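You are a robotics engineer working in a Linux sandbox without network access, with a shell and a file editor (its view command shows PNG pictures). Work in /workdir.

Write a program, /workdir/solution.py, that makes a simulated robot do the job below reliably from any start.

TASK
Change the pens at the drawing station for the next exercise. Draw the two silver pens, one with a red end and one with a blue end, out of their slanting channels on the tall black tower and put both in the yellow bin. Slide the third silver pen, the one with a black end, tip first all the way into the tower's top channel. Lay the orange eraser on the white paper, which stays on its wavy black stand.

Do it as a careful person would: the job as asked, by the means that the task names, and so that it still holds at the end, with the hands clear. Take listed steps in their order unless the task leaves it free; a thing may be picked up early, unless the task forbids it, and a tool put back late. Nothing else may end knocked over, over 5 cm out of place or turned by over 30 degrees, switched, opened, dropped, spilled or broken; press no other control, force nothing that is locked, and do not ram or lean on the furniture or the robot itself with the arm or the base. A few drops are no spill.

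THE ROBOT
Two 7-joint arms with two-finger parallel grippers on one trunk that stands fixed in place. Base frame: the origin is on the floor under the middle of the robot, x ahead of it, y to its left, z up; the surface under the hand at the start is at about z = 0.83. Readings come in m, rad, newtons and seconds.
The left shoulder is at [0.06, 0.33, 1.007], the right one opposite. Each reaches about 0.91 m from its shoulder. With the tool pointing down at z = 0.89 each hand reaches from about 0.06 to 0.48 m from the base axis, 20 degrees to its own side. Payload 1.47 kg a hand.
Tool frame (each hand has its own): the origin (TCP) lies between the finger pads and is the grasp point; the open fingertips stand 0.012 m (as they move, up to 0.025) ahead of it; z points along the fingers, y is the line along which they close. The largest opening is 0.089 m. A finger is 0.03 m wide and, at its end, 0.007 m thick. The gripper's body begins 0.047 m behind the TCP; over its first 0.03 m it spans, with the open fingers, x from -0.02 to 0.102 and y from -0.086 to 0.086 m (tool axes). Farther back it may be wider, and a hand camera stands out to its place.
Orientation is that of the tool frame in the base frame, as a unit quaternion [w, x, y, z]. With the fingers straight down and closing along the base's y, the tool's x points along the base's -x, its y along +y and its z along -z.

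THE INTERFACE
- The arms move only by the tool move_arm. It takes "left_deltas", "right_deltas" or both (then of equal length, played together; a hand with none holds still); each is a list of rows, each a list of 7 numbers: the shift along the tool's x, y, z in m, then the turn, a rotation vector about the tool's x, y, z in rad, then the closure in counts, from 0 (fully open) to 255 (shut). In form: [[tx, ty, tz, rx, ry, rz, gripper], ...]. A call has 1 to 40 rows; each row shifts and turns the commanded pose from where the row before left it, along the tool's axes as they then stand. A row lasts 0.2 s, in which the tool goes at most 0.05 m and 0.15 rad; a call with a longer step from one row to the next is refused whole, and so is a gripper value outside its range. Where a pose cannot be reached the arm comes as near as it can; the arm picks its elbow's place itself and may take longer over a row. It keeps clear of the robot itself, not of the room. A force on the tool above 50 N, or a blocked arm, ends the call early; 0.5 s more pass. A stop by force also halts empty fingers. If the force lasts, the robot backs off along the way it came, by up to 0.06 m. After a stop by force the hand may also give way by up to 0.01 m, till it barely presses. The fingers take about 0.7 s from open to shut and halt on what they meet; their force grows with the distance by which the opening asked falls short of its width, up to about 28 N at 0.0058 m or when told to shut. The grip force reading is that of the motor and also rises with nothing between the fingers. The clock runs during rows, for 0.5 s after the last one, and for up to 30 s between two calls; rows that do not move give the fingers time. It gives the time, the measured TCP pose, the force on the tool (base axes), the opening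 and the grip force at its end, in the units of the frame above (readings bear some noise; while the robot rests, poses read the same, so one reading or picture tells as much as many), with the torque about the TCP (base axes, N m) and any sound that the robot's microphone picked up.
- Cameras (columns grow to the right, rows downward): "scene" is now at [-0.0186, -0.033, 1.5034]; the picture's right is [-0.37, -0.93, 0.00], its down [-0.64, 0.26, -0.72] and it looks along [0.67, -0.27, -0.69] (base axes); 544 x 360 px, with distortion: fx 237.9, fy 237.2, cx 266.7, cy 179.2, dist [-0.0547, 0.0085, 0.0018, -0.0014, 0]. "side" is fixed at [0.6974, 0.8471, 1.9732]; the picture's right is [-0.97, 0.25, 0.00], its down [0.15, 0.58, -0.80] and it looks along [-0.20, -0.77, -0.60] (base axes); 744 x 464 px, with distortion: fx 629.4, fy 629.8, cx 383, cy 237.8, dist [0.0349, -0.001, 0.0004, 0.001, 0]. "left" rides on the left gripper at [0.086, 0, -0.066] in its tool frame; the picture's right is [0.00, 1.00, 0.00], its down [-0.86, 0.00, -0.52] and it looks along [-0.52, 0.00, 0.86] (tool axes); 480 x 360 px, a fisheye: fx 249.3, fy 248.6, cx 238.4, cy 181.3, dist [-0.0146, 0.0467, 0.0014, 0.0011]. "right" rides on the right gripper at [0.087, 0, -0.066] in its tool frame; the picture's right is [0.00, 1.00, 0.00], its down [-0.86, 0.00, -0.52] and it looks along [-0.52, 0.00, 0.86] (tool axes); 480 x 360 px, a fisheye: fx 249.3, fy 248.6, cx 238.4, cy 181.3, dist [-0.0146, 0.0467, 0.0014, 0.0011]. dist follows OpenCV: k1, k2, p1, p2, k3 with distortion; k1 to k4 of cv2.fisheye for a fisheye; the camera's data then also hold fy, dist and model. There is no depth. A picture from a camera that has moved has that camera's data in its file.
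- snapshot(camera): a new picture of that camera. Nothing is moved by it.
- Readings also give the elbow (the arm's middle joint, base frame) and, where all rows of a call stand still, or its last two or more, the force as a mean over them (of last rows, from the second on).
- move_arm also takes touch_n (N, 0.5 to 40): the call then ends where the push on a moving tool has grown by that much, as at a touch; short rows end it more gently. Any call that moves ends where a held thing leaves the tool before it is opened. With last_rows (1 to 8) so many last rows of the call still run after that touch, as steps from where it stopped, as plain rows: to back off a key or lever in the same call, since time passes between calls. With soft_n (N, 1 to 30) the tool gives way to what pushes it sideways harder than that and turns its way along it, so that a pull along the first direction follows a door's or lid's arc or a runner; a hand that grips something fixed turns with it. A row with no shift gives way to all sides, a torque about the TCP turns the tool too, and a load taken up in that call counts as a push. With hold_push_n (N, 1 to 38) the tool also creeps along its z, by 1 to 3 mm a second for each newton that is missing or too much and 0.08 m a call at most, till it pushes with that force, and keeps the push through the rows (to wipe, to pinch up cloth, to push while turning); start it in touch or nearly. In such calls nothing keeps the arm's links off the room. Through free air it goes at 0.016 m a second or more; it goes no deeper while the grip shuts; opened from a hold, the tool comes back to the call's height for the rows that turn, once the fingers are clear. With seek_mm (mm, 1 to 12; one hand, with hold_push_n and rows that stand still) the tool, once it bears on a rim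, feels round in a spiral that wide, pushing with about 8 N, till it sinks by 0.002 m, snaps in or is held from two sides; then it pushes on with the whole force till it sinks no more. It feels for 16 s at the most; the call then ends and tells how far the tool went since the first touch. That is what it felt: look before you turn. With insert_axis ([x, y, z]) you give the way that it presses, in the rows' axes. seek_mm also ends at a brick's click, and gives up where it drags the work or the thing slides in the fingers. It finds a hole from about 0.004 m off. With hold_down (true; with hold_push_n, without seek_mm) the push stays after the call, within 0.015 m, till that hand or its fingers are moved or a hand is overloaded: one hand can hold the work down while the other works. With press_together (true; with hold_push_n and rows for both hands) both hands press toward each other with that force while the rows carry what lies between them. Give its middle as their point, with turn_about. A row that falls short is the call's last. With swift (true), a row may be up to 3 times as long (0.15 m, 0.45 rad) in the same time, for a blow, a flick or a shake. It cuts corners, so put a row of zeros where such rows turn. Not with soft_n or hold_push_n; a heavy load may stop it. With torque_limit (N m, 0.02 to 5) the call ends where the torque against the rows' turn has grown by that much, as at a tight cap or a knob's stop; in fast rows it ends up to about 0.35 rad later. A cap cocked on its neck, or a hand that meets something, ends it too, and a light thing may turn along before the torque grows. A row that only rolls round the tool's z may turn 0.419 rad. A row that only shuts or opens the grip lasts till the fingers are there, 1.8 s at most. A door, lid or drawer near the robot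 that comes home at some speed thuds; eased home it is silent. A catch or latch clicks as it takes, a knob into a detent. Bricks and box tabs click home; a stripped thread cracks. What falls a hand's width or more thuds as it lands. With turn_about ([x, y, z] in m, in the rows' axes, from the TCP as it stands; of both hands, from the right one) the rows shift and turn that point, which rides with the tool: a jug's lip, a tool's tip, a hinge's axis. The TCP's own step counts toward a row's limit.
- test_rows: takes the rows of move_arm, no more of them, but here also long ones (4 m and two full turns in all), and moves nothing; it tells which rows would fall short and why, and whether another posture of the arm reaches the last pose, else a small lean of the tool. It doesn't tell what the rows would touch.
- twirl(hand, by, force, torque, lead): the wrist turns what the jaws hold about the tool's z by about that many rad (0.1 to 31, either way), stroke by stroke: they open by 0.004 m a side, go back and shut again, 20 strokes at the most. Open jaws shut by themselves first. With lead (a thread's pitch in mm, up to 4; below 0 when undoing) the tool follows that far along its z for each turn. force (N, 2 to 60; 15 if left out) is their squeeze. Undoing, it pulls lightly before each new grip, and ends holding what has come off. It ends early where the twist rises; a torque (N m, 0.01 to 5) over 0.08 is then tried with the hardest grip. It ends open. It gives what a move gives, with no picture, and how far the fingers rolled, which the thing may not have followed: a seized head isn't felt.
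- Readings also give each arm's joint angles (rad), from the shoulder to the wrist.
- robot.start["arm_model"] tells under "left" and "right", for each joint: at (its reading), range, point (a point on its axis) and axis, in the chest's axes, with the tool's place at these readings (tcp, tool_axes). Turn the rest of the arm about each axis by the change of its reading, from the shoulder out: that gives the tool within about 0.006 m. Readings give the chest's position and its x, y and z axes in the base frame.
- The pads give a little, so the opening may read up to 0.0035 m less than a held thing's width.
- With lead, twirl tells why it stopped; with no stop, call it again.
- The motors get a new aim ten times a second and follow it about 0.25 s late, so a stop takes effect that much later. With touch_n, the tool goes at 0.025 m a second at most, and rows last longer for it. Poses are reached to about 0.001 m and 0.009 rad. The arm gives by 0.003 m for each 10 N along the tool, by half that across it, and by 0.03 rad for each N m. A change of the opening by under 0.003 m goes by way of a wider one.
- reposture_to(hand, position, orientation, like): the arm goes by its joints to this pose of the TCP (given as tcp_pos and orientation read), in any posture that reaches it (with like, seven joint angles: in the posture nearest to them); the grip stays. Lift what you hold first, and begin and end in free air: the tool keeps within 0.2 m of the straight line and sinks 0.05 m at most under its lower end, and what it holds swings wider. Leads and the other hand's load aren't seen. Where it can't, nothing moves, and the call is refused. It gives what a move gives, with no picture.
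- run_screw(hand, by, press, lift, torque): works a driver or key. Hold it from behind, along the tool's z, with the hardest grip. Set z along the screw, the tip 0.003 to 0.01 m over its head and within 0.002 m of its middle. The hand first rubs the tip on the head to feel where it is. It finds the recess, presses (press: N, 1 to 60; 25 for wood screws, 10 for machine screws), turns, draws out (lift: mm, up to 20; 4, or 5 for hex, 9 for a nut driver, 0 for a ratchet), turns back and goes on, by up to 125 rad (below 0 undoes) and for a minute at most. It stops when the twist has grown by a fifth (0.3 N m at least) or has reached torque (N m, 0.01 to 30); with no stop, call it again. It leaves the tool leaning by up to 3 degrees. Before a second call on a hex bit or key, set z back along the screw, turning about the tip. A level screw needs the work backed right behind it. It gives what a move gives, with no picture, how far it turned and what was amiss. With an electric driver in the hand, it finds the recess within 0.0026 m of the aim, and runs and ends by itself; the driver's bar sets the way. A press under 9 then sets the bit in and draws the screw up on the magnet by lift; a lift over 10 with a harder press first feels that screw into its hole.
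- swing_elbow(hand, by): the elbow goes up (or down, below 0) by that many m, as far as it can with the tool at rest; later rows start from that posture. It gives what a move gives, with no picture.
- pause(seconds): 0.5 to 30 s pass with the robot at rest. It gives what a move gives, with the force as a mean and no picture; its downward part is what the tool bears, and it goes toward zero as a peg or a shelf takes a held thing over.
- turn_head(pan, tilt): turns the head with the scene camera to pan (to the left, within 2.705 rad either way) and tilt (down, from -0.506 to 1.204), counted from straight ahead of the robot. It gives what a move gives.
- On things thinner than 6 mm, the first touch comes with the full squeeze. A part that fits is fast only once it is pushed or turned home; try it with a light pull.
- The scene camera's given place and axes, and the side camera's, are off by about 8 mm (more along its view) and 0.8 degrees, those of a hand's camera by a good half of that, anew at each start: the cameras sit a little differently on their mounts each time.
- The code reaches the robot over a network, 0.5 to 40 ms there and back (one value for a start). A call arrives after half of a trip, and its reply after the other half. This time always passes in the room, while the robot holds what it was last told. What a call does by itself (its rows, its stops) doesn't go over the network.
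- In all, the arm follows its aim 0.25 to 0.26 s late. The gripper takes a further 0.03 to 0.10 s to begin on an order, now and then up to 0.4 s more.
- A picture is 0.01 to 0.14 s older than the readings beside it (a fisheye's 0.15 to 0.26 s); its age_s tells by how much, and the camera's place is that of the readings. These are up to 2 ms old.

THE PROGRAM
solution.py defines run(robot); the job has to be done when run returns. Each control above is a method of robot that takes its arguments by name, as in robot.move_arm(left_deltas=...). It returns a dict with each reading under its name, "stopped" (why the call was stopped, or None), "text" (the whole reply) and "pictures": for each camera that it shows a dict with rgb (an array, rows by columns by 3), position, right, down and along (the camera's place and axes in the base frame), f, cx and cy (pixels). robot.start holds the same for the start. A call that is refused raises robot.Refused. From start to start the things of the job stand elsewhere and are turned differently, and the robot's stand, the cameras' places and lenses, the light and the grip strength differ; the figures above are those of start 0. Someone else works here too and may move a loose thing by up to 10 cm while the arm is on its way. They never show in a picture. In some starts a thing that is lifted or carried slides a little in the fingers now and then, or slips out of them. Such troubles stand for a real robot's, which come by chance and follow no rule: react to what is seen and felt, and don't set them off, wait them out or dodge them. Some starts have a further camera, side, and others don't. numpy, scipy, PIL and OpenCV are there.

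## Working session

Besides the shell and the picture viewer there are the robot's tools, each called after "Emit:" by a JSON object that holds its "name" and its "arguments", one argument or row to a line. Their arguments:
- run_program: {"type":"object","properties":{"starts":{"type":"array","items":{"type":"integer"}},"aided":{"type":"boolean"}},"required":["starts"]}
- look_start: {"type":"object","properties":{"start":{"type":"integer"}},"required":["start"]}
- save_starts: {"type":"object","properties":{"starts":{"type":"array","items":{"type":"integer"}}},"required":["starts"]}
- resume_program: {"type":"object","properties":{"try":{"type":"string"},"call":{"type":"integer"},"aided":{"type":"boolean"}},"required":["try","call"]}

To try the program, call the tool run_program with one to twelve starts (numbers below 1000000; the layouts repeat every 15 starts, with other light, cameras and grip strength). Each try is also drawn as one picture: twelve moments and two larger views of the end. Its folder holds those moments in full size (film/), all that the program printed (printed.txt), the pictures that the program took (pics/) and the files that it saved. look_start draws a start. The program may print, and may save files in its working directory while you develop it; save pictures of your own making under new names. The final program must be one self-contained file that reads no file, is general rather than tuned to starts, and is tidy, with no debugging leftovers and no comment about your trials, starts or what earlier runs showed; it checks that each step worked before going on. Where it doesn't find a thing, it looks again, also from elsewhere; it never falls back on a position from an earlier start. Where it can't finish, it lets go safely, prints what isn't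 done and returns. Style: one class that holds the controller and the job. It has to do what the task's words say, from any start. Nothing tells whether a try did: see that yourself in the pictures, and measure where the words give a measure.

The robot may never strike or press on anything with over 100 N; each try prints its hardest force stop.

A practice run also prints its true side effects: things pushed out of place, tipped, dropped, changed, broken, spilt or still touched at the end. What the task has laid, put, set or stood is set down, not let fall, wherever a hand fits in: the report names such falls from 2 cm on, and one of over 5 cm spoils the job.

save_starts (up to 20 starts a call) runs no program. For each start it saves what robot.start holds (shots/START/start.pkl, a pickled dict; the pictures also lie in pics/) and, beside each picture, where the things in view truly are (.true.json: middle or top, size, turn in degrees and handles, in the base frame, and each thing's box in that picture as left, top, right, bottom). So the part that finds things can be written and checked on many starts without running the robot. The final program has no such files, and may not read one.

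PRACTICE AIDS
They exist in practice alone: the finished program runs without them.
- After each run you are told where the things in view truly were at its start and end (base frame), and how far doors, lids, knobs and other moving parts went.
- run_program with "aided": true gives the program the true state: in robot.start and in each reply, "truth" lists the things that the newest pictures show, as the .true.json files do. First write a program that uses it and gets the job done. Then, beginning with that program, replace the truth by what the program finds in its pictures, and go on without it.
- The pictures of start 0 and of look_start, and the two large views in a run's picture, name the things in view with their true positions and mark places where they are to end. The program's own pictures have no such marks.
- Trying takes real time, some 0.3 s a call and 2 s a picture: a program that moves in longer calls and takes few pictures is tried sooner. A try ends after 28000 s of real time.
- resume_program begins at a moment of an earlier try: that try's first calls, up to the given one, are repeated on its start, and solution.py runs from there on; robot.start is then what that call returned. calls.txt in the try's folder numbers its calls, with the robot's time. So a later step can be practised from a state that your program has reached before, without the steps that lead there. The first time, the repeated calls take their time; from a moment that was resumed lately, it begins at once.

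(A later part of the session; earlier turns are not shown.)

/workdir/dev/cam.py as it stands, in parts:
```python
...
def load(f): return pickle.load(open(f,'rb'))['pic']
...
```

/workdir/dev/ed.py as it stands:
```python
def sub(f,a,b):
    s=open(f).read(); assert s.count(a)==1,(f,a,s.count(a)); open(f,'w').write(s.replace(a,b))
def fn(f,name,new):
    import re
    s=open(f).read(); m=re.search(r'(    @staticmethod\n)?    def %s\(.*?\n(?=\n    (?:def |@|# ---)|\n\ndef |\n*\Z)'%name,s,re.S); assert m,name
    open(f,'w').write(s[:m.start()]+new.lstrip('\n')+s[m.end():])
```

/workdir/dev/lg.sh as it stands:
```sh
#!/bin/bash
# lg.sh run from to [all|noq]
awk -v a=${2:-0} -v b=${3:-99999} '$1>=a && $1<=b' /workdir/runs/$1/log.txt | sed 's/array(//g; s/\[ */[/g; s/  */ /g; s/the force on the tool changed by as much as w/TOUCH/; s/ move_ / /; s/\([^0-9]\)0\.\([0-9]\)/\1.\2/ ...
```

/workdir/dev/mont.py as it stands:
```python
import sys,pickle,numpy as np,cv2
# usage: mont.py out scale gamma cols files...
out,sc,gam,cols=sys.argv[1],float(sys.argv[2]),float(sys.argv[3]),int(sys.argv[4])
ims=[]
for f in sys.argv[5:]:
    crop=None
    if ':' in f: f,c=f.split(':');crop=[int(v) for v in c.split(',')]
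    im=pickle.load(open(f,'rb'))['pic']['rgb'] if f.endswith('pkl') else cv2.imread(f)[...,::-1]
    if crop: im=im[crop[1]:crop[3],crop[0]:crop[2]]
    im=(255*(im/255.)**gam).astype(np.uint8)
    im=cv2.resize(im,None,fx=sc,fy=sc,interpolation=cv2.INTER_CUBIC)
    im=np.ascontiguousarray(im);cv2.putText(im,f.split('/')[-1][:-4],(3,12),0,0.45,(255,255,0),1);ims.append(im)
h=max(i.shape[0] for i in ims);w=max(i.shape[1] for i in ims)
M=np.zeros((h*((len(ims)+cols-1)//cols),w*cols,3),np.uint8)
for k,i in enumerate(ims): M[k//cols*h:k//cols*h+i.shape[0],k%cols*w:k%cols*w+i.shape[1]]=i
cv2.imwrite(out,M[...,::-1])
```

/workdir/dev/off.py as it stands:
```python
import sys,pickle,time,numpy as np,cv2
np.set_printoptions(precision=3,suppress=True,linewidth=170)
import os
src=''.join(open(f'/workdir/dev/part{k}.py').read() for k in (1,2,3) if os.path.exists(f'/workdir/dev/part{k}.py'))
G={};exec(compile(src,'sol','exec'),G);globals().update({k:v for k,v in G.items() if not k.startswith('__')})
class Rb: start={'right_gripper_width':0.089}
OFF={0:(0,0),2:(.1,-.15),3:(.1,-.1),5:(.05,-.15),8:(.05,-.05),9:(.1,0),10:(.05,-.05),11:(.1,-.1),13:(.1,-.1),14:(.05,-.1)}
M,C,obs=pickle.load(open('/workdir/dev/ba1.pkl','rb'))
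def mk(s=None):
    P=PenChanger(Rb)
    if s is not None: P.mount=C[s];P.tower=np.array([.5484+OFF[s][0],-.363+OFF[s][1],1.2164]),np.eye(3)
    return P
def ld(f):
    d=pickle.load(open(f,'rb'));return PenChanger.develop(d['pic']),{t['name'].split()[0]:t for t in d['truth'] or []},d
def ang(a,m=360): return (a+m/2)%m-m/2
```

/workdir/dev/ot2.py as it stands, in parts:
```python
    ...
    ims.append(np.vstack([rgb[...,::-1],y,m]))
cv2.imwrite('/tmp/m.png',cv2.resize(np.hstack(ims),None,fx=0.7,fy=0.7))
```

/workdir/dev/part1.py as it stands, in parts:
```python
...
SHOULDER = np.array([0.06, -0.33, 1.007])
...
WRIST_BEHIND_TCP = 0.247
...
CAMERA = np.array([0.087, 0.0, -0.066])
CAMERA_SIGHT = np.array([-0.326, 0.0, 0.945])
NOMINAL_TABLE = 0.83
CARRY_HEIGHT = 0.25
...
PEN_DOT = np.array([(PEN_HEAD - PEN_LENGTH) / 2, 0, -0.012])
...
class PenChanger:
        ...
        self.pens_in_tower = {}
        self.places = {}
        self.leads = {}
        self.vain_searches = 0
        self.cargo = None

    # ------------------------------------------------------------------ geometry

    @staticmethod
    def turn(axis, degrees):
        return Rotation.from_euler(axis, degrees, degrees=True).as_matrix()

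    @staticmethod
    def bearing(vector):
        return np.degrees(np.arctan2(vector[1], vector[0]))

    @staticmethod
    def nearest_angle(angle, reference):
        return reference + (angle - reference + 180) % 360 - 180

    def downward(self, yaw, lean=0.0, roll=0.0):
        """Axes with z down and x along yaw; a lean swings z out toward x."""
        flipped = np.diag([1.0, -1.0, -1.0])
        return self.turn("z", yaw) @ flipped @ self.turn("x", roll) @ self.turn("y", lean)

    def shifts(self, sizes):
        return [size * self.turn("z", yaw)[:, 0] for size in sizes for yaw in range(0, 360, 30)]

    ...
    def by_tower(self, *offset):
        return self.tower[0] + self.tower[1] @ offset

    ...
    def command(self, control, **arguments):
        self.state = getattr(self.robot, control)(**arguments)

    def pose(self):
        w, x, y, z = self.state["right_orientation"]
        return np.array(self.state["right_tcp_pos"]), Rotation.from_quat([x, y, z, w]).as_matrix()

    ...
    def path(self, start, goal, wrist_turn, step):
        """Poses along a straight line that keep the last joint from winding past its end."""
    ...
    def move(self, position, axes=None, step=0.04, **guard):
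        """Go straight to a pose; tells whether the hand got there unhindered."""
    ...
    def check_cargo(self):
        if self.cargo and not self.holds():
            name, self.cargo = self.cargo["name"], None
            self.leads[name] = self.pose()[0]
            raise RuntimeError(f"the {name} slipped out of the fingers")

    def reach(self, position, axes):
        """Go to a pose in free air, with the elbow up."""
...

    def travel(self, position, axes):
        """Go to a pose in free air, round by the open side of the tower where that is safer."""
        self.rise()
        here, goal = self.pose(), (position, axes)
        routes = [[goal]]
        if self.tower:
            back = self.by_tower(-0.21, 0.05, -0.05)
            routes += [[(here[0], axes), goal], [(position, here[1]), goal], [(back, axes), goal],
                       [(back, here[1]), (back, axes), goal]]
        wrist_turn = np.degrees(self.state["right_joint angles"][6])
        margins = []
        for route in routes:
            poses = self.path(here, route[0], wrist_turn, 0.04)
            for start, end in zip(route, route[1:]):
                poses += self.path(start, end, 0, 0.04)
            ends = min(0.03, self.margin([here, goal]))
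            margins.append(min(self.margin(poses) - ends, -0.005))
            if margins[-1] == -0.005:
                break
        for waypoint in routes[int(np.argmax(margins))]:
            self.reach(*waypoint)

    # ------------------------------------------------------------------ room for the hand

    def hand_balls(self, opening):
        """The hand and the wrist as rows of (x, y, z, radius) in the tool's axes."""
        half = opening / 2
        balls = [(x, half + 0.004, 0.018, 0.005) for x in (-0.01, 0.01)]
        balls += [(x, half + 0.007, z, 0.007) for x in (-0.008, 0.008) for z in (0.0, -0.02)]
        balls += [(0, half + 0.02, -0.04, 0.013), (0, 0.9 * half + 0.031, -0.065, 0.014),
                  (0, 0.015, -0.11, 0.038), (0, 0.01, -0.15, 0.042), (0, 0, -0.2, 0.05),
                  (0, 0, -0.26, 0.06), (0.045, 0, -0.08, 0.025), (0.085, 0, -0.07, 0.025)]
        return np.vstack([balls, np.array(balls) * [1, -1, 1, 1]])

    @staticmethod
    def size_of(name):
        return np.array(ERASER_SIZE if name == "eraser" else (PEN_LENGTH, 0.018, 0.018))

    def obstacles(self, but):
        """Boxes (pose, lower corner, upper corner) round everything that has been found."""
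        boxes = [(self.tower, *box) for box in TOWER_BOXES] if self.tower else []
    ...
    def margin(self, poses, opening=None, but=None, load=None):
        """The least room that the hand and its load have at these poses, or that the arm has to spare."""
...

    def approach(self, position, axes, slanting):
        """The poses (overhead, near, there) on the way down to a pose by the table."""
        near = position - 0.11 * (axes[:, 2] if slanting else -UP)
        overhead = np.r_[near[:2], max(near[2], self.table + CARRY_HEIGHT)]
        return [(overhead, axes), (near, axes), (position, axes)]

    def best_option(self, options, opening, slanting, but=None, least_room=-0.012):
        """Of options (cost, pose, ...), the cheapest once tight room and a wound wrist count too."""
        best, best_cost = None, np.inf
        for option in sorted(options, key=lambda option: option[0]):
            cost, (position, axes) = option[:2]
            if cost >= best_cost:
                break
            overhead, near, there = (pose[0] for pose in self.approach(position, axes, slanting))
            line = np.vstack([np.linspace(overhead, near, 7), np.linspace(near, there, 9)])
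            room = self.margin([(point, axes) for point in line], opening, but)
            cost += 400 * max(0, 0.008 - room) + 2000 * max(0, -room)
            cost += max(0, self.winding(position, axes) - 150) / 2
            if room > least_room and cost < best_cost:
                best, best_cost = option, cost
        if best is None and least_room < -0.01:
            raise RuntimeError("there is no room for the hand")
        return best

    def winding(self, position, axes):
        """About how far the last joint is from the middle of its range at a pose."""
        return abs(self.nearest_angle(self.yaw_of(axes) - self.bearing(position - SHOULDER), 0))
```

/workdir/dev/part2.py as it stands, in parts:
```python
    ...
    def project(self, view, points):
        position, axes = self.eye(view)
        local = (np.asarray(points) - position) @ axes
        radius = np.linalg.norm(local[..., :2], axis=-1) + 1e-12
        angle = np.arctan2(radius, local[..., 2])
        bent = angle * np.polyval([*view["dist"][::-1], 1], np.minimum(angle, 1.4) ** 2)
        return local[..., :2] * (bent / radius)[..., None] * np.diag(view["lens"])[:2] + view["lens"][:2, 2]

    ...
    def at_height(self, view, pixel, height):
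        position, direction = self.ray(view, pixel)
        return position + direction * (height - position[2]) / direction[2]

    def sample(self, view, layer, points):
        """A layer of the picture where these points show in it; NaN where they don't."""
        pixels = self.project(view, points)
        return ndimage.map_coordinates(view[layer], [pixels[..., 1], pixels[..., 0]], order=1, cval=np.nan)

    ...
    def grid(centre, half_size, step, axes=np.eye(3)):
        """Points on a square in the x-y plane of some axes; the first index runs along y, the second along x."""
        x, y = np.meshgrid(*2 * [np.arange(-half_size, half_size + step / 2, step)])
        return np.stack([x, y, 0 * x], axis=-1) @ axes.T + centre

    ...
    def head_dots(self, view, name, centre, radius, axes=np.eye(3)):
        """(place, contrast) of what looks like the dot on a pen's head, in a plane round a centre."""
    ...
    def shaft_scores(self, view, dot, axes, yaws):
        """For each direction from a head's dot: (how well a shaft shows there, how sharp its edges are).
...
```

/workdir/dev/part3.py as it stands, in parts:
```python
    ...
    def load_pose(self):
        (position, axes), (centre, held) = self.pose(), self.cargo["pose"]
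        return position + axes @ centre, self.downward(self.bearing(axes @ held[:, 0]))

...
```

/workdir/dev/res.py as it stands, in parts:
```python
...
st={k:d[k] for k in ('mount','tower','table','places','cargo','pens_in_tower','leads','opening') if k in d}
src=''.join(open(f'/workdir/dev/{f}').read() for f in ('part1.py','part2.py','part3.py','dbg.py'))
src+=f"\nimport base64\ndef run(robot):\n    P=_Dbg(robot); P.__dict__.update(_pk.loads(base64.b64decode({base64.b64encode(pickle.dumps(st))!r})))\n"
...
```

```bash
cd /workdir/dev; cat > ev1.py <<'E'
from off import *
import glob
from multiprocessing import Pool
def job(f):
    v,T,d=ld(f)
    if d['tower'] is None or d['cargo'] or not d['places']: return []
    P=mk();P.mount=d['mount'];P.table=d['table'];P.tower=d['tower']
    eye,ax=P.eye(v)
    if ax[2,2]>-0.6: return []
    c=P.at_height(v,(240,150),P.table+0.021);out=[]
    yaws=np.arange(0,360,2.5)
    for name in ('red','blue','black'):
        for dot,con in P.head_dots(v,name+' pen',c,0.3):
            s=P.shaft_scores(v,dot,P.downward(0),yaws)[0]
            if s.max()*min(con,.7)**.5<2: continue
            A=P.downward(0)@P.turn('z',yaws[s.argmax()]);ctr=dot-A@PEN_DOT
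            lab='-';err=9
            for k in ('red','blue','black'):
                if k in T:
                    t=np.array(T[k]['centre']);t=eye+(t-eye)*(ctr[2]-eye[2])/(t[2]-eye[2]);e=np.linalg.norm(t-ctr)
                    if e<min(err,0.02): lab,err=k,e
            g=P.grid(dot,0.008,0.001);rgb=np.dstack([P.sample(v,l,g) for l in 'rgb']);r=np.linalg.norm(g-dot,axis=2)
            out.append(dict(f=f,name=name,lab=lab,con=con,s=s.max(),dot=dot,rel=dot-P.tower[0],mid=np.nanmean(rgb[r<0.0021],0),ring=np.nanmean(rgb[(r>0.0058)&(r<0.0072)],0),dist=np.linalg.norm(dot-eye),px=P.project(v,dot),tilt=T.get(lab,{}).get('tilt')))
    return out
if __name__=='__main__':
    F=[];seen=set()
    for f in sorted(glob.glob('/workdir/runs/01[16]_*/v*.pkl')+glob.glob('/workdir/runs/009_*/v*.pkl')):
        d=pickle.load(open(f,'rb'))
        key=(f.split('/')[3],tuple((np.array(d['read']['right_tcp_pos'])*40).round()),tuple(sorted((t['name'],round(t['centre'][0],2)) for t in d['truth'] or [] if 'plotting' in t['name'])))
        if key not in seen: seen.add(key);F.append(f)
    print(len(F),flush=True);t=time.time()
    with Pool(2) as p: R=sum(p.map(job,F,4),[])
    pickle.dump(R,open('ev1.pkl','wb'));print(len(R),time.time()-t)
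E
OMP_NUM_THREADS=1 OPENBLAS_NUM_THREADS=1 python3 ev1.py
```

```text
914
Still running in the background as job /tmp/bash_jobs.1000/d78e373e42d4 (pid 4041).
```

```bash
cd /workdir/dev; python3 - <<'E'
from ed import *
f='part1.py'
sub(f,'''CAMERA_SIGHT = np.array([-0.326, 0.0, 0.945])
''','''USUAL_JOINTS = [0.2, -0.8, 0.0, 2.2, 0.0, 1.4, 0.0]
CLEAR_AIR = np.array([0.29, -0.28, 1.17])
''')
fn(f,'rise','''
    def rise(self, toward=None):
        """Go up to the carrying height, after a step aside where something is overhead.

        Toward a point, that step goes as near to it as there is room for, so that a load stays
        low until it is well away from the table's edge.
        """
        position, axes = self.pose()
        top = np.r_[position[:2], self.table + CARRY_HEIGHT]
        if position[2] > top[2] - 0.01:
            return
        asides = [np.zeros(3)] + self.shifts((0.03, 0.06, 0.1))
        way = None if toward is None else np.r_[(toward - self.load_pose()[0])[:2], 0]
        if way is not None:
            asides += [way + aside for aside in asides]

        def merit(aside):
            line = np.vstack([np.linspace(position, position + aside, 9)[1:],
                              np.linspace(position, top, 10)[1:] + aside])
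            room = self.margin([(point, axes) for point in line])
            return min(room, 0.003) if way is None else min(room, 0.012) - np.linalg.norm(way - aside) / 30

        aside = max(asides, key=merit)
        if aside.any():
            self.move(position + aside, step=0.025)
            self.check_cargo()
        self.move(top + aside, step=0.03)
''')
fn(f,'travel','''
    def travel(self, position, axes):
        """Go to a pose in free air, after unwinding the arm if its shoulder or wrist has turned over."""
        self.rise()
        joints = self.state["right_joint angles"]
        if max(abs(joints[0]), abs(joints[2])) > 2.3 or joints[5] < -0.1:
            self.unwind()
        self.go_round(position, axes)

    def unwind(self):
        axes = self.downward(0, 22)
        x, y, z, w = Rotation.from_matrix(axes).as_quat().tolist()
        try:
            self.go_round(CLEAR_AIR, axes)
        except RuntimeError:
            if np.linalg.norm(self.pose()[0] - CLEAR_AIR) > 0.05:
                raise
        try:
            self.command("reposture_to", hand="right", position=CLEAR_AIR.tolist(),
                         orientation=[w, x, y, z], like=USUAL_JOINTS)
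        except self.robot.Refused:
            pass
        self.check_cargo()

    def go_round(self, position, axes):
        """Go straight to a pose, or round by the open side of the tower where that is safer."""
        here, goal = self.pose(), (position, axes)
        routes = [[goal]]
        if self.tower:
            routes += [[(here[0], axes), goal], [(position, here[1]), goal]]
            for back in (self.by_tower(-0.17, 0.05, -0.1), self.by_tower(-0.21, 0.05, -0.05)):
                routes += [[(back, axes), goal], [(back, here[1]), (back, axes), goal]]
        wrist_turn = np.degrees(self.state["right_joint angles"][6])
        margins = []
        for route in routes:
            poses = self.path(here, route[0], wrist_turn, 0.04)
            for start, end in zip(route, route[1:]):
                poses += self.path(start, end, 0, 0.04)
            ends = min(0.03, self.margin([here, goal]))
            margins.append(min(self.margin(poses) - ends, -0.005))
            if margins[-1] == -0.005:
                break
        for waypoint in routes[int(np.argmax(margins))]:
            self.reach(*waypoint)
''')
sub(f,'''    def approach(self, position, axes, slanting):''','''    @staticmethod
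    def cramp(position, axes):
        """How far a pose is into the zone where the wrist straightens out or the elbow folds up."""
        wrist = position - WRIST_BEHIND_TCP * axes[:, 2] - SHOULDER
        return max(0, wrist @ axes[:, 2], 0.27 - np.linalg.norm(wrist))

    def approach(self, position, axes, slanting):''')
sub(f,'''            cost += max(0, self.winding(position, axes) - 150) / 2
''','''            cost += max(0, self.winding(position, axes) - 150) / 2 + 10 * self.cramp(position, axes)
''')
E
cat /tmp/bash_jobs.1000/d78e373e42d4/stdout
```

```text
914
```

```bash
cd /workdir/dev; cat /tmp/bash_jobs.1000/d78e373e42d4/stdout; cat > ev2.py <<'E'
import pickle,numpy as np,collections
np.set_printoptions(precision=2,suppress=True,linewidth=170)
R=pickle.load(open('ev1.pkl','rb'))
for r in R:
    r['sc']=r['s']*min(r['con'],.7)**.5
    r['on']=-.40<r['rel'][0]<.35 and -.25<r['rel'][1]<.58
    d=np.log(r['mid']+15)-np.log(r['ring']+15);r['d']=d;r['rg']=d[0]-d[1];r['br']=d[2]-d[0];r['bg']=d[2]-d[1]
P=lambda x:np.percentile(x,[0,5,25,50,75,95,100])
for name in ('red','blue','black'):
  for lab in ('red','blue','black','-'):
    S=[r for r in R if r['name']==name and r['lab']==lab and r['on'] and r['sc']>3.5]
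    if not S: continue
    print(name,'is',lab,len(S));
    for k in ('sc','con','rg','br'): print('     ',k,P([r[k] for r in S]))
    print('      g',P([r['d'][1] for r in S]),collections.Counter(r['f'].split('/')[3][1:] for r in S).most_common(4))
print('off table',len([r for r in R if not r['on'] and r['sc']>4.5]),collections.Counter(r['lab'] for r in R if not r['on'] and r['sc']>4.5))
E
python3 ev2.py
```

```text
914
12111 1236.1335895061493
red is red 576
      sc [ 3.55  4.92  7.88 11.6  15.6  19.16 22.4 ]
      con [0.11 0.13 0.31 0.49 0.73 1.25 1.73]
      rg [0.08 0.1  0.13 0.18 0.25 0.41 0.64]
      br [-0.8  -0.5  -0.34 -0.28 -0.2  -0.12  0.05]
      g [-1.2  -0.76 -0.52 -0.42 -0.35 -0.27 -0.18] [('16_start6', 181), ('16_start4', 122), ('16_start1', 81), ('16_start7', 77)]
red is blue 4
      sc [ 4.85  4.85  4.86  5.66  7.85 11.15 11.98]
      con [0.11 0.11 0.11 0.19 0.41 0.74 0.83]
      rg [0.05 0.05 0.08 0.11 0.15 0.18 0.18]
      br [-0.36 -0.35 -0.29 -0.26 -0.23 -0.19 -0.18]
      g [-1.43 -1.35 -1.05 -0.69 -0.43 -0.38 -0.36] [('16_start1', 2), ('11_start2', 1), ('16_start4', 1)]
red is black 15
      sc [ 4.71  4.73  5.38  6.2   8.36 11.11 11.83]
      con [0.32 0.34 0.62 0.94 1.   1.11 1.11]
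      rg [0.08 0.09 0.09 0.1  0.13 0.17 0.2 ]
      br [-0.58 -0.47 -0.37 -0.25 -0.23 -0.18 -0.16]
      g [-1.6  -1.58 -1.45 -1.31 -1.05 -0.37 -0.36] [('16_start1', 15)]
red is - 136
      sc [ 3.5   3.65  4.12  4.9   7.06 10.36 15.85]
      con [0.1  0.13 0.2  0.3  0.43 1.07 1.18]
      rg [0.02 0.06 0.1  0.13 0.19 0.3  0.61]
      br [-0.91 -0.7  -0.52 -0.36 -0.27 -0.1  -0.03]
      g [-1.43 -1.22 -0.63 -0.51 -0.36 -0.21 -0.08] [('16_start1', 56), ('16_start6', 29), ('16_start7', 17), ('16_start12', 15)]
blue is red 85
      sc [ 3.51  3.71  5.22  6.67  8.37 10.33 12.68]
      con [0.1  0.11 0.13 0.17 0.22 0.3  0.4 ]
      rg [-0.12 -0.11 -0.02 -0.01  0.05  0.16  0.26]
      br [-0.35 -0.18 -0.02  0.05  0.13  0.42  0.47]
      g [-0.7  -0.49 -0.36 -0.25 -0.15 -0.09 -0.06] [('16_start6', 30), ('16_start1', 18), ('16_start7', 11), ('09_start0', 10)]
blue is blue 458
      sc [ 3.54  4.16  6.21  8.58 12.91 18.06 23.36]
      con [0.11 0.16 0.37 0.61 0.86 1.27 1.55]
      rg [-0.21 -0.11 -0.06 -0.04 -0.02  0.01  0.08]
      br [-0.21  0.04  0.13  0.21  0.3   0.44  0.94]
      g [-1.23 -0.77 -0.56 -0.43 -0.33 -0.15 -0.06] [('16_start6', 133), ('16_start1', 85), ('16_start4', 76), ('16_start7', 57)]
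blue is black 17
      sc [ 3.7   3.91  5.3   6.13  7.17 10.42 13.02]
      con [0.1  0.12 0.16 0.18 0.33 0.41 0.52]
      rg [-0.07 -0.07 -0.04 -0.03  0.01  0.03  0.03]
      br [-0.22 -0.07  0.03  0.07  0.11  0.2   0.27]
      g [-0.6  -0.6  -0.48 -0.23 -0.12 -0.09 -0.06] [('16_start12', 6), ('11_start9', 5), ('16_start1', 3), ('16_start4', 1)]
blue is - 4067
      sc [ 3.5   3.59  4.    4.65  5.72  8.04 19.61]
      con [0.1  0.12 0.15 0.19 0.28 0.51 1.33]
      rg [-0.31 -0.1  -0.05 -0.04 -0.02  0.01  0.14]
      br [-0.53 -0.02  0.12  0.18  0.22  0.38  0.66]
      g [-1.24 -0.51 -0.26 -0.15 -0.1  -0.06  0.2 ] [('16_start6', 1118), ('16_start1', 789), ('16_start12', 708), ('16_start7', 431)]
black is red 26
      sc [ 3.97  4.29  5.47  6.98  7.95  9.36 12.41]
      con [0.1  0.1  0.11 0.13 0.15 0.27 0.33]
      rg [-0.01 -0.    0.05  0.06  0.08  0.1   0.1 ]
      br [-0.61 -0.39 -0.26 -0.15 -0.08 -0.03  0.  ]
      g [-0.78 -0.56 -0.41 -0.3  -0.26 -0.24 -0.21] [('16_start6', 9), ('16_start4', 5), ('16_start8', 4), ('11_start0', 2)]
black is blue 63
      sc [ 3.52  3.68  4.87  6.31  8.62 11.53 13.14]
      con [0.1  0.11 0.13 0.23 0.34 0.45 0.59]
      rg [-0.02 -0.01 -0.    0.01  0.02  0.06  0.08]
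      br [-0.4  -0.31 -0.15 -0.02  0.03  0.06  0.09]
      g [-1.24 -0.81 -0.49 -0.4  -0.3  -0.26 -0.24] [('16_start1', 25), ('16_start4', 22), ('16_start12', 7), ('16_start6', 4)]
black is black 537
      sc [ 3.6   4.54  6.84  9.32 12.47 16.41 20.27]
      con [0.1  0.12 0.24 0.39 0.55 0.79 1.07]
      rg [-0.05 -0.02 -0.    0.    0.01  0.03  0.09]
      br [-0.53 -0.18 -0.06 -0.04 -0.02 -0.01  0.06]
      g [-1.36 -1.03 -0.76 -0.6  -0.48 -0.33 -0.13] [('16_start6', 116), ('16_start12', 113), ('16_start1', 89), ('16_start8', 65)]
black is - 279
      sc [ 3.51  3.67  4.26  5.35  7.17 11.27 16.71]
      con [0.1  0.11 0.13 0.17 0.31 0.69 1.07]
      rg [-0.05 -0.03 -0.01  0.    0.03  0.07  0.09]
      br [-0.69 -0.38 -0.22 -0.04 -0.01  0.03  0.1 ]
      g [-1.41 -1.04 -0.67 -0.47 -0.32 -0.21 -0.16] [('16_start1', 140), ('16_start6', 48), ('16_start12', 20), ('16_start7', 19)]
off table 457 Counter({'-': 438, 'blue': 19})
```

```bash
cd /workdir/dev; cat > ev3.py <<'E'
from off import *
import random
R=pickle.load(open('ev1.pkl','rb'))
for r in R:
    r['sc']=r['s']*min(r['con'],.7)**.5
    r['on']=-.40<r['rel'][0]<.35 and -.25<r['rel'][1]<.58
random.seed(1);rows=[]
for name,lab,lo in (('blue','blue',4),('blue','-',8),('blue','-',6),('blue','red',6),('black','blue',6),('black','black',4),('black','-',7),('red','-',6)):
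    S=[r for r in R if r['name']==name and r['lab']==lab and r['on'] and r['sc']>lo];S=random.sample(S,min(10,len(S)));row=[]
    for r in S:
        im=pickle.load(open(r['f'],'rb'))['pic']['rgb'];x,y=r['px']
        c=cv2.warpAffine(im,np.array([[2.,0,64-2*x],[0,2.,50-2*y]]),(128,100),flags=cv2.INTER_CUBIC)
        cv2.circle(c,(64,50),14,(0,255,0),1);cv2.putText(c,f"{name[:3]}/{lab[:3]} {r['sc']:.0f} {r['con']:.2f}",(2,10),0,0.38,(255,255,0),1);row.append(c)
    row+=[0*row[0]]*(10-len(row));rows.append(np.hstack(row))
cv2.imwrite('/tmp/m.png',np.vstack(rows)[...,::-1])
E
python3 ev3.py
```

```text
(no output)
```

View /tmp/m.png

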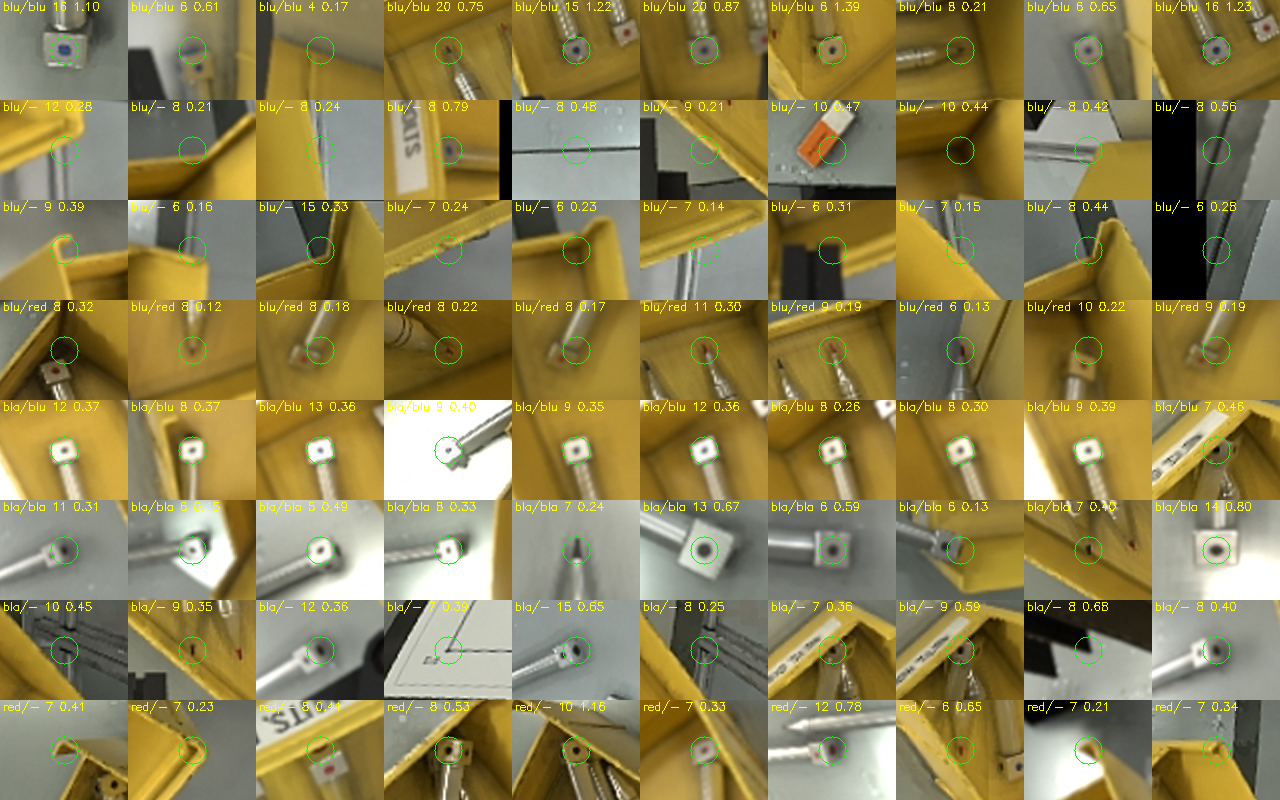

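```bash
cd /workdir/dev; ./lg.sh 016_start4 640 800 | grep -E 'LOOK|SPOT|RET|FAIL' | tail -32 | cut -c1-150; cat >> ev2.py <<'E'
print('close')
for r in R:
    if r['dist']<0.27 and r['lab']!='-' and r['sc']>4.5 and r['name']!=r['lab']: print(r['f'][-20:],r['name'],r['lab'],round(r['sc'],1),round(r['con'],2),r['d'],r['mid'],r['ring'],round(r['dist'],2))
for k in ('red','blue','black'):
    S=[r for r in R if r['dist']<0.27 and r['lab']==k==r['name'] and r['sc']>6];print(k,len(S),'rg',P([r['rg'] for r in S]),'br',P([r['br'] for r in S]),'g',P([r['d'][1] for r in S]))
E
python3 ev2.py | sed -n '/^close/,$p' | cut -c1-170 | tail -32
```

```text
684.7 SPOT blue pen ([.423, -.467, .839]), -174) ([.422, -.465, .843], -87.0, 89)
684.7 SPOT eraser False ([.317, -.104, .836], 115.0, 0)
684.7 SPOT black pen False ([.134, -.274, .749], 14.0, 89)
696.4 LOOK v114 find 
696.4 SPOT black pen ([.418, -.463, .839]), 3) ([.134, -.274, .749], 14.0, 89)
700.6 LOOK v115 confirm_pen 
704.1 LOOK v116 confirm_pen 
704.1 SPOT3 black pen False ([.134, -.274, .749], 14.0, 89)
707.1 LOOK v117 find 
707.1 SPOT black pen False ([.134, -.274, .749], 14.0, 89)
711.1 LOOK v118 find 
711.1 SPOT black pen False ([.134, -.274, .749], 14.0, 89)
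714.9 LOOK v119 find 
714.9 SPOT black pen False ([.134, -.274, .749], 14.0, 89)
719.7 LOOK v120 find 
719.7 SPOT black pen ([.425, -.465, .839]), -176) ([.134, -.274, .749], 14.0, 89)
723.4 LOOK v121 confirm_pen 
726.9 LOOK v122 confirm_pen 
726.9 SPOT3 black pen ([.424, -.466, .839]), -175, 0) ([.134, -.274, .749], 14.0, 89)
736.7 LOOK v123 line_up 
736.7 SPOT red pen ([.445, -.535, .839]), -168) ([.445, -.537, .843], 14.0, 89)
736.7 SPOT blue pen ([.462, -.529, .839]), -165) ([.422, -.465, .843], -87.0, 89)
736.7 SPOT eraser False ([.317, -.104, .836], 115.0, 0)
736.7 SPOT black pen ([.423, -.466, .839]), -175) ([.134, -.274, .749], 14.0, 89)
760.1 LOOK v124 spot_pen_in_hand IN [-101.1 -603.7 -168.8] tilt 89
760.1 RET spot_pen_in_hand [.042 0. .021]
783.0 RET push_home True
784.9 LOOK v125 is_seen_home 
787.7 LOOK v126 is_seen_home 
789.9 LOOK v127 is_seen_home 
789.9 RET is_seen_home False
789.9 FAIL load_pen the black pen is not all the way in the channel
close
/011_start9/v021.pkl blue black 7.7 0.18 [-0.1  -0.06  0.05] [131.79 127.66 119.45] [147.9  136.83 113.38] 0.18
/016_start1/v032.pkl blue red 8.3 0.26 [-0.43 -0.7  -0.75] [79.48 49.75 30.82] [130.69 114.84  81.57] 0.19
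/016_start1/v045.pkl blue red 10.2 0.4 [-0.35 -0.28  0.03] [85.66 76.85 62.05] [127.59 106.84  59.86] 0.2
/016_start7/v012.pkl blue red 6.2 0.13 [-0.29 -0.45 -0.36] [67.97 49.72 41.29] [96.03 86.39 65.9 ] 0.25
/016_start7/v012.pkl black red 5.9 0.24 [-0.31 -0.36 -0.6 ] [97.75 76.01 25.42] [138.58 115.94  58.28] 0.27
/016_start8/v035.pkl black red 6.0 0.18 [-0.79 -0.78 -0.81] [77.61 76.21 74.23] [188.93 183.67 185.57] 0.21
red 18 rg [0.13 0.14 0.29 0.45 0.5  0.61 0.64] br [-0.66 -0.65 -0.55 -0.49 -0.27 -0.11  0.05] g [-0.94 -0.88 -0.72 -0.68 -0.52 -0.28 -0.26]
blue 22 rg [-0.21 -0.2  -0.14 -0.1  -0.03 -0.01  0.02] br [-0.09  0.02  0.15  0.44  0.57  0.74  0.94] g [-0.75 -0.71 -0.62 -0.53 -0.35 -0.1  -0.1 ]
black 40 rg [-0.02 -0.02 -0.    0.01  0.01  0.04  0.05] br [-0.14 -0.1  -0.05 -0.03 -0.02 -0.    0.  ] g [-1.26 -1.15 -0.98 -0.87 -0.76 -0.51 -0.48]
```

```bash
cd /workdir/dev; R=../runs/016_start4; python3 mont.py /tmp/m.png 1.0 1 3 $R/v123.pkl $R/v124.pkl $R/v125.pkl ../runs/016_start1/v053.pkl ../runs/016_start1/v045.pkl ../runs/016_start8/v035.pkl
```

```text
(no output)
```

View /tmp/m.png

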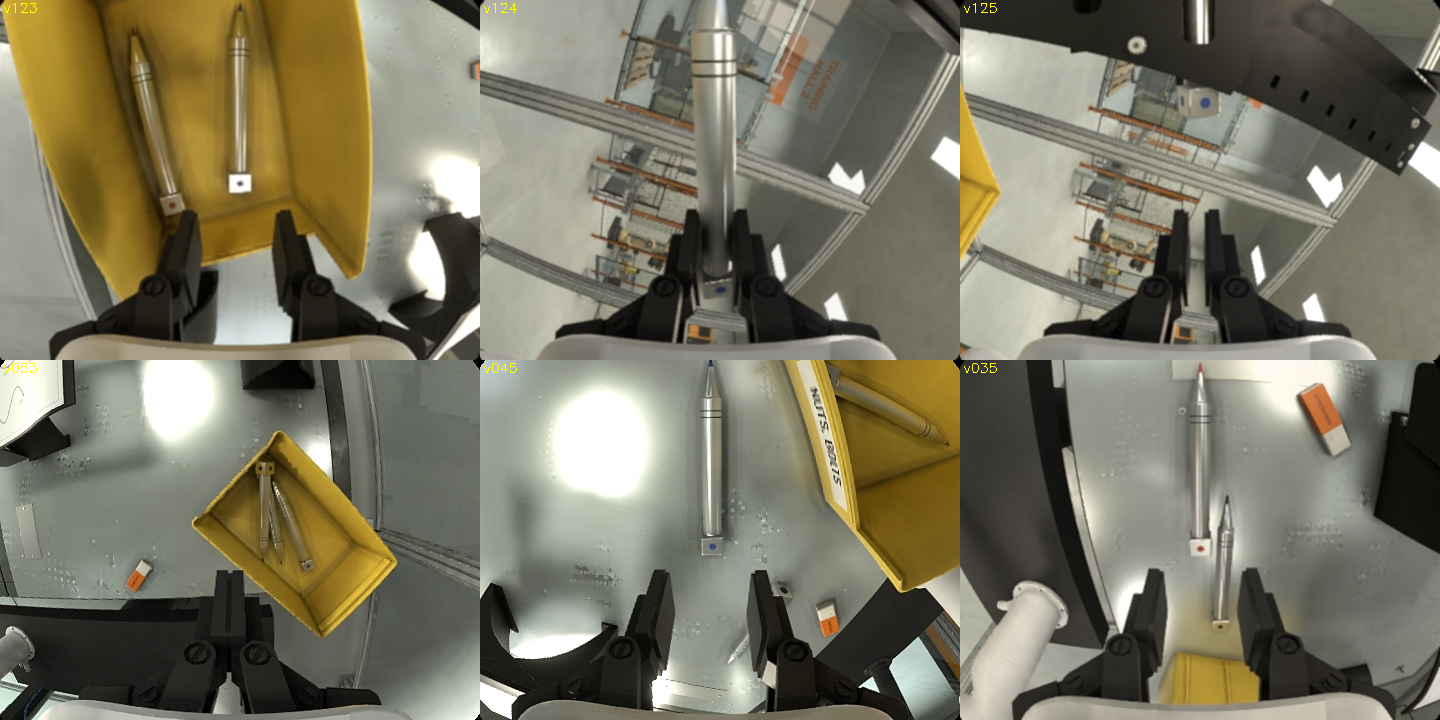

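```bash
cd /workdir/dev; cat > ev4.py <<'E'
from off import *
import collections
R=pickle.load(open('ev1.pkl','rb'))
R=[r for r in R if -.40<r['rel'][0]<.35 and -.25<r['rel'][1]<.58]
by=collections.defaultdict(list)
for r in R: by[r['f']].append(r)
for f,S in by.items():
    v,T,d=ld(f);P=mk();P.mount=d['mount'];P.table=d['table']
    for r in S:
        g=P.grid(r['dot'],0.022,0.001)
        r['patch']=np.dstack([P.sample(v,l,g) for l in 'rgb']).astype(np.float16)
pickle.dump(R,open('ev4.pkl','wb'))
E
time python3 ev4.py
cat > ev5.py <<'E'
import pickle,numpy as np,cv2,collections
np.set_printoptions(precision=2,suppress=True,linewidth=170)
R=pickle.load(open('ev4.pkl','rb'))
ang=np.arange(8)*np.pi/4
for r in R:
    m=np.log(cv2.GaussianBlur(r['patch'].astype(np.float32),(0,0),1)+15)
    ring=m[22+np.round(6.5*np.cos(ang)).astype(int),22+np.round(6.5*np.sin(ang)).astype(int)]
    D=np.nan_to_num(m[22,22]-ring);r['D']=D;r['ringv']=ring;r['sc']=r['s']*min(r['con'],.7)**.5
# true head = best-scoring matched candidate per (view, pen) with the right name
best={}
for r in R:
    if r['lab']==r['name']:
        k=(r['f'],r['lab'])
        if k not in best or r['sc']>best[k]['sc']: best[k]=r
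for r in R: r['true']=best.get((r['f'],r['lab'])) is r
pickle.dump(R,open('ev5.pkl','wb'))
P=lambda x:np.percentile(x,[1,5,10,25,50,75,90,95,99])
for name in ('red','blue','black'):
  for tag,S in (('true',[r for r in R if r['name']==name and r['true'] and r['sc']>4.5]),('none',[r for r in R if r['name']==name and r['lab']=='-' and r['sc']>4.5]),('other',[r for r in R if r['name']==name and r['lab'] not in ('-',name) and r['sc']>4.5])):
    print(name,tag,len(S));D=np.array([r['D'] for r in S])
    dark=np.sort(-D[...,1],1);t=np.sort(D[...,0]-D[...,1] if name=='red' else D[...,2]-D[...,0],1)
    print('    dark0',P(dark[:,0]));print('    dark1',P(dark[:,1]));print('    tint1',P(t[:,1]));print('    tintm',P(np.median(t,1)));print('    s    ',P([r['s'] for r in S]))
E
python3 ev5.py
```

```text
red true 376
    dark0 [0.16 0.23 0.26 0.32 0.4  0.49 0.6  0.71 0.86]
    dark1 [0.2  0.26 0.29 0.35 0.42 0.51 0.62 0.72 0.87]
    tint1 [0.08 0.11 0.12 0.15 0.19 0.28 0.36 0.41 0.52]
    tintm [0.09 0.12 0.13 0.16 0.2  0.29 0.38 0.42 0.52]
    s     [ 6.62  8.76 11.38 13.47 18.4  20.9  23.4  24.18 25.82]
red none 82
    dark0 [-0.02  0.03  0.08  0.19  0.31  0.59  0.97  1.09  1.11]
    dark1 [0.08 0.15 0.18 0.32 0.41 0.69 1.07 1.11 1.24]
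    tint1 [-0.11 -0.07 -0.01  0.04  0.08  0.1   0.21  0.28  0.42]
    tintm [0.04 0.06 0.08 0.1  0.12 0.22 0.3  0.33 0.46]
    s     [ 6.39  7.2   8.01  9.62 11.85 14.11 16.07 17.46 19.02]
red other 19
    dark0 [0.1  0.16 0.25 0.47 1.01 1.15 1.25 1.31 1.31]
    dark1 [0.2  0.29 0.32 0.49 1.07 1.19 1.33 1.36 1.4 ]
    tint1 [0.01 0.03 0.04 0.06 0.08 0.12 0.14 0.16 0.19]
    tintm [0.05 0.07 0.08 0.09 0.11 0.13 0.16 0.18 0.2 ]
    s     [ 6.39  6.51  6.7   7.46  9.21 12.66 14.21 14.38 14.79]
blue true 290
    dark0 [0.01 0.14 0.21 0.31 0.4  0.54 0.66 0.74 0.84]
    dark1 [0.05 0.18 0.26 0.34 0.42 0.56 0.68 0.76 0.9 ]
    tint1 [-0.18 -0.07  0.04  0.11  0.19  0.28  0.36  0.43  0.58]
    tintm [0.   0.07 0.09 0.15 0.23 0.34 0.41 0.46 0.66]
    s     [ 6.37  7.16  7.74 10.   14.32 17.67 20.83 22.21 25.43]
blue none 2208
    dark0 [-0.23 -0.09 -0.05 -0.02  0.    0.04  0.12  0.18  0.42]
    dark1 [-0.19 -0.04 -0.01  0.01  0.03  0.13  0.24  0.32  0.53]
    tint1 [-0.52 -0.3  -0.22 -0.12 -0.06 -0.03 -0.    0.06  0.19]
    tintm [-0.11 -0.04 -0.02 -0.    0.02  0.08  0.24  0.41  0.6 ]
    s     [ 6.23  7.52  8.46 10.85 12.66 14.8  17.36 18.6  20.89]
blue other 83
    dark0 [-0.05 -0.03 -0.03 -0.    0.05  0.19  0.39  0.44  0.51]
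    dark1 [-0.02 -0.    0.01  0.05  0.11  0.25  0.43  0.48  0.59]
    tint1 [-0.66 -0.43 -0.36 -0.19 -0.09 -0.03  0.02  0.05  0.11]
    tintm [-0.27 -0.14 -0.1  -0.02  0.04  0.11  0.21  0.35  0.44]
    s     [ 8.17 10.51 12.47 14.63 17.23 19.68 22.3  22.81 23.91]
black true 352
    dark0 [0.22 0.32 0.35 0.44 0.54 0.69 0.84 0.92 1.08]
    dark1 [0.27 0.34 0.37 0.46 0.56 0.7  0.86 0.96 1.11]
    tint1 [-0.42 -0.21 -0.11 -0.07 -0.05 -0.03 -0.02 -0.02 -0.  ]
    tintm [-0.35 -0.15 -0.1  -0.06 -0.04 -0.03 -0.02 -0.01  0.  ]
    s     [ 6.97  8.84 10.51 13.9  16.26 18.8  20.61 22.06 23.59]
black none 187
    dark0 [0.11 0.14 0.16 0.23 0.31 0.51 0.81 0.88 1.02]
    dark1 [0.16 0.21 0.23 0.29 0.42 0.58 0.87 0.94 1.14]
    tint1 [-0.73 -0.55 -0.46 -0.3  -0.06 -0.03 -0.    0.    0.05]
    tintm [-0.58 -0.39 -0.33 -0.23 -0.05 -0.02  0.    0.01  0.05]
    s     [ 8.15  9.72 10.71 12.65 14.53 16.7  18.31 19.29 20.26]
black other 74
    dark0 [0.11 0.16 0.17 0.22 0.29 0.39 0.46 0.65 0.77]
    dark1 [0.18 0.19 0.2  0.25 0.35 0.42 0.5  0.68 0.94]
    tint1 [-0.69 -0.49 -0.43 -0.25 -0.12 -0.01  0.02  0.03  0.04]
    tintm [-0.44 -0.29 -0.22 -0.15 -0.04  0.03  0.06  0.07  0.14]
    s     [10.48 10.92 12.46 13.72 14.85 19.34 22.3  23.88 25.34]
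real	1m22.899s
user	1m20.747s
sys	0m1.318s
```

```bash
cd /workdir/dev; cat > ev6.py <<'E'
import pickle,numpy as np,collections,itertools
R=pickle.load(open('ev5.pkl','rb'))
def ev(name,f,thr):
    top={}
    for r in R:
        if r['name']!=name: continue
        c=f(r);sc=r['s']*min(max(c,0),.7)**.5
        if sc>thr and sc>top.get(r['f'],(0,))[0]: top[r['f']]=(sc,r)
    C=collections.Counter('ok' if r['true'] else 'flip' if r['lab']==name else 'none' if r['lab']=='-' else 'other' for _,r in top.values())
    return [C[k] for k in ('ok','flip','none','other')]
for name in ('red','blue','black'):
    print(name,'old',ev(name,lambda r:r['con'],4.5),ev(name,lambda r:r['con'],6))
    for r in R:
        D=r['D'];r['dk']=(-D[:,1]).min();r['rg']=D[:,0]-D[:,1];r['br']=D[:,2]-D[:,0]
    if name!='black':
        for agg,off,dk in itertools.product((np.min,np.mean),(0.03,0.06,0.09),(0.1,0.2)):
            f=lambda r:(lambda t:(r['dk']>dk)*(t>0)*(r['dk']-0.1+2*t))(agg(r['rg' if name=='red' else 'br'])-off)
            print('  ',agg.__name__,off,dk,[ev(name,f,t) for t in (4.5,6)])
    else:
        for rg,br,dk in itertools.product((0.05,0.08),(0.01,0.03,0.06),(0.1,0.2,0.3)):
            f=lambda r:(r['rg'].mean()<rg)*(r['br'].mean()<br)*(r['ringv'][:,1].mean()>np.log(80))*(r['dk']>dk)*(r['dk']-0.1)
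            print('  ',rg,br,dk,[ev(name,f,t) for t in (4.5,6)])
E
python3 ev6.py
```

```text
red old [367, 0, 47, 16] [348, 0, 36, 9]
   min 0.03 0.1 [[360, 4, 37, 14], [342, 4, 34, 8]]
   min 0.03 0.2 [[354, 4, 37, 14], [338, 4, 34, 8]]
   min 0.06 0.1 [[352, 6, 33, 9], [334, 5, 26, 6]]
   min 0.06 0.2 [[347, 6, 33, 9], [332, 6, 26, 6]]
   min 0.09 0.1 [[340, 8, 18, 6], [322, 7, 11, 5]]
   min 0.09 0.2 [[339, 8, 18, 6], [322, 7, 11, 5]]
   mean 0.03 0.1 [[364, 5, 46, 17], [343, 5, 36, 10]]
   mean 0.03 0.2 [[354, 5, 42, 16], [339, 5, 36, 10]]
   mean 0.06 0.1 [[355, 7, 40, 16], [341, 7, 34, 10]]
   mean 0.06 0.2 [[349, 7, 39, 16], [336, 7, 34, 10]]
   mean 0.09 0.1 [[348, 10, 37, 10], [333, 9, 32, 5]]
   mean 0.09 0.2 [[344, 9, 37, 10], [332, 9, 32, 5]]
blue old [239, 0, 354, 19] [222, 0, 232, 18]
   min 0.03 0.1 [[218, 20, 33, 1], [197, 18, 16, 0]]
   min 0.03 0.2 [[216, 21, 23, 0], [193, 18, 11, 0]]
   min 0.06 0.1 [[204, 19, 32, 0], [179, 18, 13, 0]]
   min 0.06 0.2 [[203, 20, 25, 0], [179, 18, 11, 0]]
   min 0.09 0.1 [[185, 18, 25, 0], [163, 16, 11, 0]]
   min 0.09 0.2 [[184, 18, 23, 0], [163, 16, 11, 0]]
   mean 0.03 0.1 [[238, 9, 122, 5], [221, 9, 82, 3]]
   mean 0.03 0.2 [[245, 16, 55, 3], [229, 11, 32, 2]]
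   mean 0.06 0.1 [[239, 10, 104, 3], [217, 9, 67, 3]]
   mean 0.06 0.2 [[242, 15, 50, 2], [223, 11, 28, 2]]
   mean 0.09 0.1 [[229, 8, 85, 3], [205, 8, 54, 2]]
   mean 0.09 0.2 [[231, 12, 41, 2], [208, 10, 24, 2]]
black old [333, 0, 72, 43] [312, 0, 52, 36]
   0.05 0.01 0.1 [[293, 36, 59, 16], [268, 32, 47, 11]]
   0.05 0.01 0.2 [[293, 36, 58, 13], [268, 32, 47, 10]]
   0.05 0.01 0.3 [[290, 35, 49, 8], [266, 32, 42, 8]]
   0.05 0.03 0.1 [[294, 35, 59, 23], [269, 31, 47, 17]]
   0.05 0.03 0.2 [[294, 35, 58, 20], [269, 31, 47, 16]]
   0.05 0.03 0.3 [[291, 34, 49, 13], [267, 31, 42, 12]]
   0.05 0.06 0.1 [[294, 35, 60, 34], [269, 31, 47, 27]]
   0.05 0.06 0.2 [[294, 35, 59, 31], [269, 31, 47, 26]]
   0.05 0.06 0.3 [[291, 34, 51, 24], [267, 31, 43, 22]]
   0.08 0.01 0.1 [[297, 32, 76, 18], [273, 29, 57, 12]]
   0.08 0.01 0.2 [[298, 32, 75, 13], [273, 29, 57, 10]]
   0.08 0.01 0.3 [[295, 32, 62, 9], [271, 29, 53, 8]]
   0.08 0.03 0.1 [[298, 31, 75, 25], [274, 28, 57, 18]]
   0.08 0.03 0.2 [[299, 31, 74, 20], [274, 28, 57, 16]]
   0.08 0.03 0.3 [[296, 31, 62, 14], [272, 28, 53, 12]]
   0.08 0.06 0.1 [[298, 31, 76, 36], [274, 28, 57, 28]]
   0.08 0.06 0.2 [[299, 31, 75, 31], [274, 28, 57, 26]]
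   0.08 0.06 0.3 [[296, 31, 64, 25], [272, 28, 54, 22]]
```

```bash
cd /workdir/dev; sed -i '/^for name in/,$d' ev6.py; cat >> ev6.py <<'E'
for r in R:
    D=r['D'];r['dk']=(-D[:,1]).min();r['rg']=D[:,0]-D[:,1];r['br']=D[:,2]-D[:,0];r['c0']=-D[:,1].mean()-3*D[:,1].std()
for name in ('red','blue','black'):
    print(name,'old',ev(name,lambda r:r['con'],4.5),ev(name,lambda r:r['con'],6))
    if name!='black':
        k='rg' if name=='red' else 'br'
        for ks,off,dk in itertools.product((0.5,1),(0.04,0.06,0.08),(0.17,)):
            f=lambda r:(lambda t:(r['dk']>dk)*(t>0)*min(r['c0']+2.5*t,-2*r['D'][:,1].mean()))(r[k].mean()-ks*r[k].std()-off)
            print('  ',ks,off,dk,[ev(name,f,t) for t in (4.5,6)])
    else:
        for rg,br,dk in itertools.product((0.06,),(0.01,0.025),(0.17,0.27)):
            f=lambda r:(r['rg'].mean()<rg)*(r['br'].mean()<br)*(r['ringv'][:,1].mean()>np.log(80))*(r['dk']>dk)*r['c0']
            print('  ',rg,br,dk,[ev(name,f,t) for t in (4.5,6)])
E
python3 ev6.py
```

```text
red old [367, 0, 47, 16] [348, 0, 36, 9]
   0.5 0.04 0.17 [[354, 12, 39, 15], [339, 12, 36, 10]]
   0.5 0.06 0.17 [[360, 4, 38, 15], [341, 4, 33, 9]]
   0.5 0.08 0.17 [[361, 1, 35, 12], [342, 1, 27, 6]]
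   1 0.04 0.17 [[356, 9, 38, 15], [339, 9, 34, 9]]
   1 0.06 0.17 [[358, 3, 36, 14], [342, 3, 29, 7]]
   1 0.08 0.17 [[355, 4, 28, 7], [338, 4, 22, 5]]
blue old [239, 0, 354, 19] [222, 0, 232, 18]
   0.5 0.04 0.17 [[246, 10, 33, 0], [230, 6, 18, 0]]
   0.5 0.06 0.17 [[240, 10, 32, 0], [223, 6, 17, 0]]
   0.5 0.08 0.17 [[233, 9, 30, 0], [212, 5, 17, 0]]
   1 0.04 0.17 [[238, 12, 25, 0], [220, 8, 12, 0]]
   1 0.06 0.17 [[233, 10, 23, 0], [210, 7, 11, 0]]
   1 0.08 0.17 [[215, 10, 23, 0], [194, 9, 11, 0]]
black old [333, 0, 72, 43] [312, 0, 52, 36]
   0.06 0.01 0.17 [[328, 6, 55, 11], [311, 5, 38, 8]]
   0.06 0.01 0.27 [[324, 6, 43, 8], [308, 5, 35, 7]]
   0.06 0.025 0.17 [[329, 5, 55, 15], [312, 4, 38, 12]]
   0.06 0.025 0.27 [[325, 5, 43, 11], [309, 4, 35, 10]]
```

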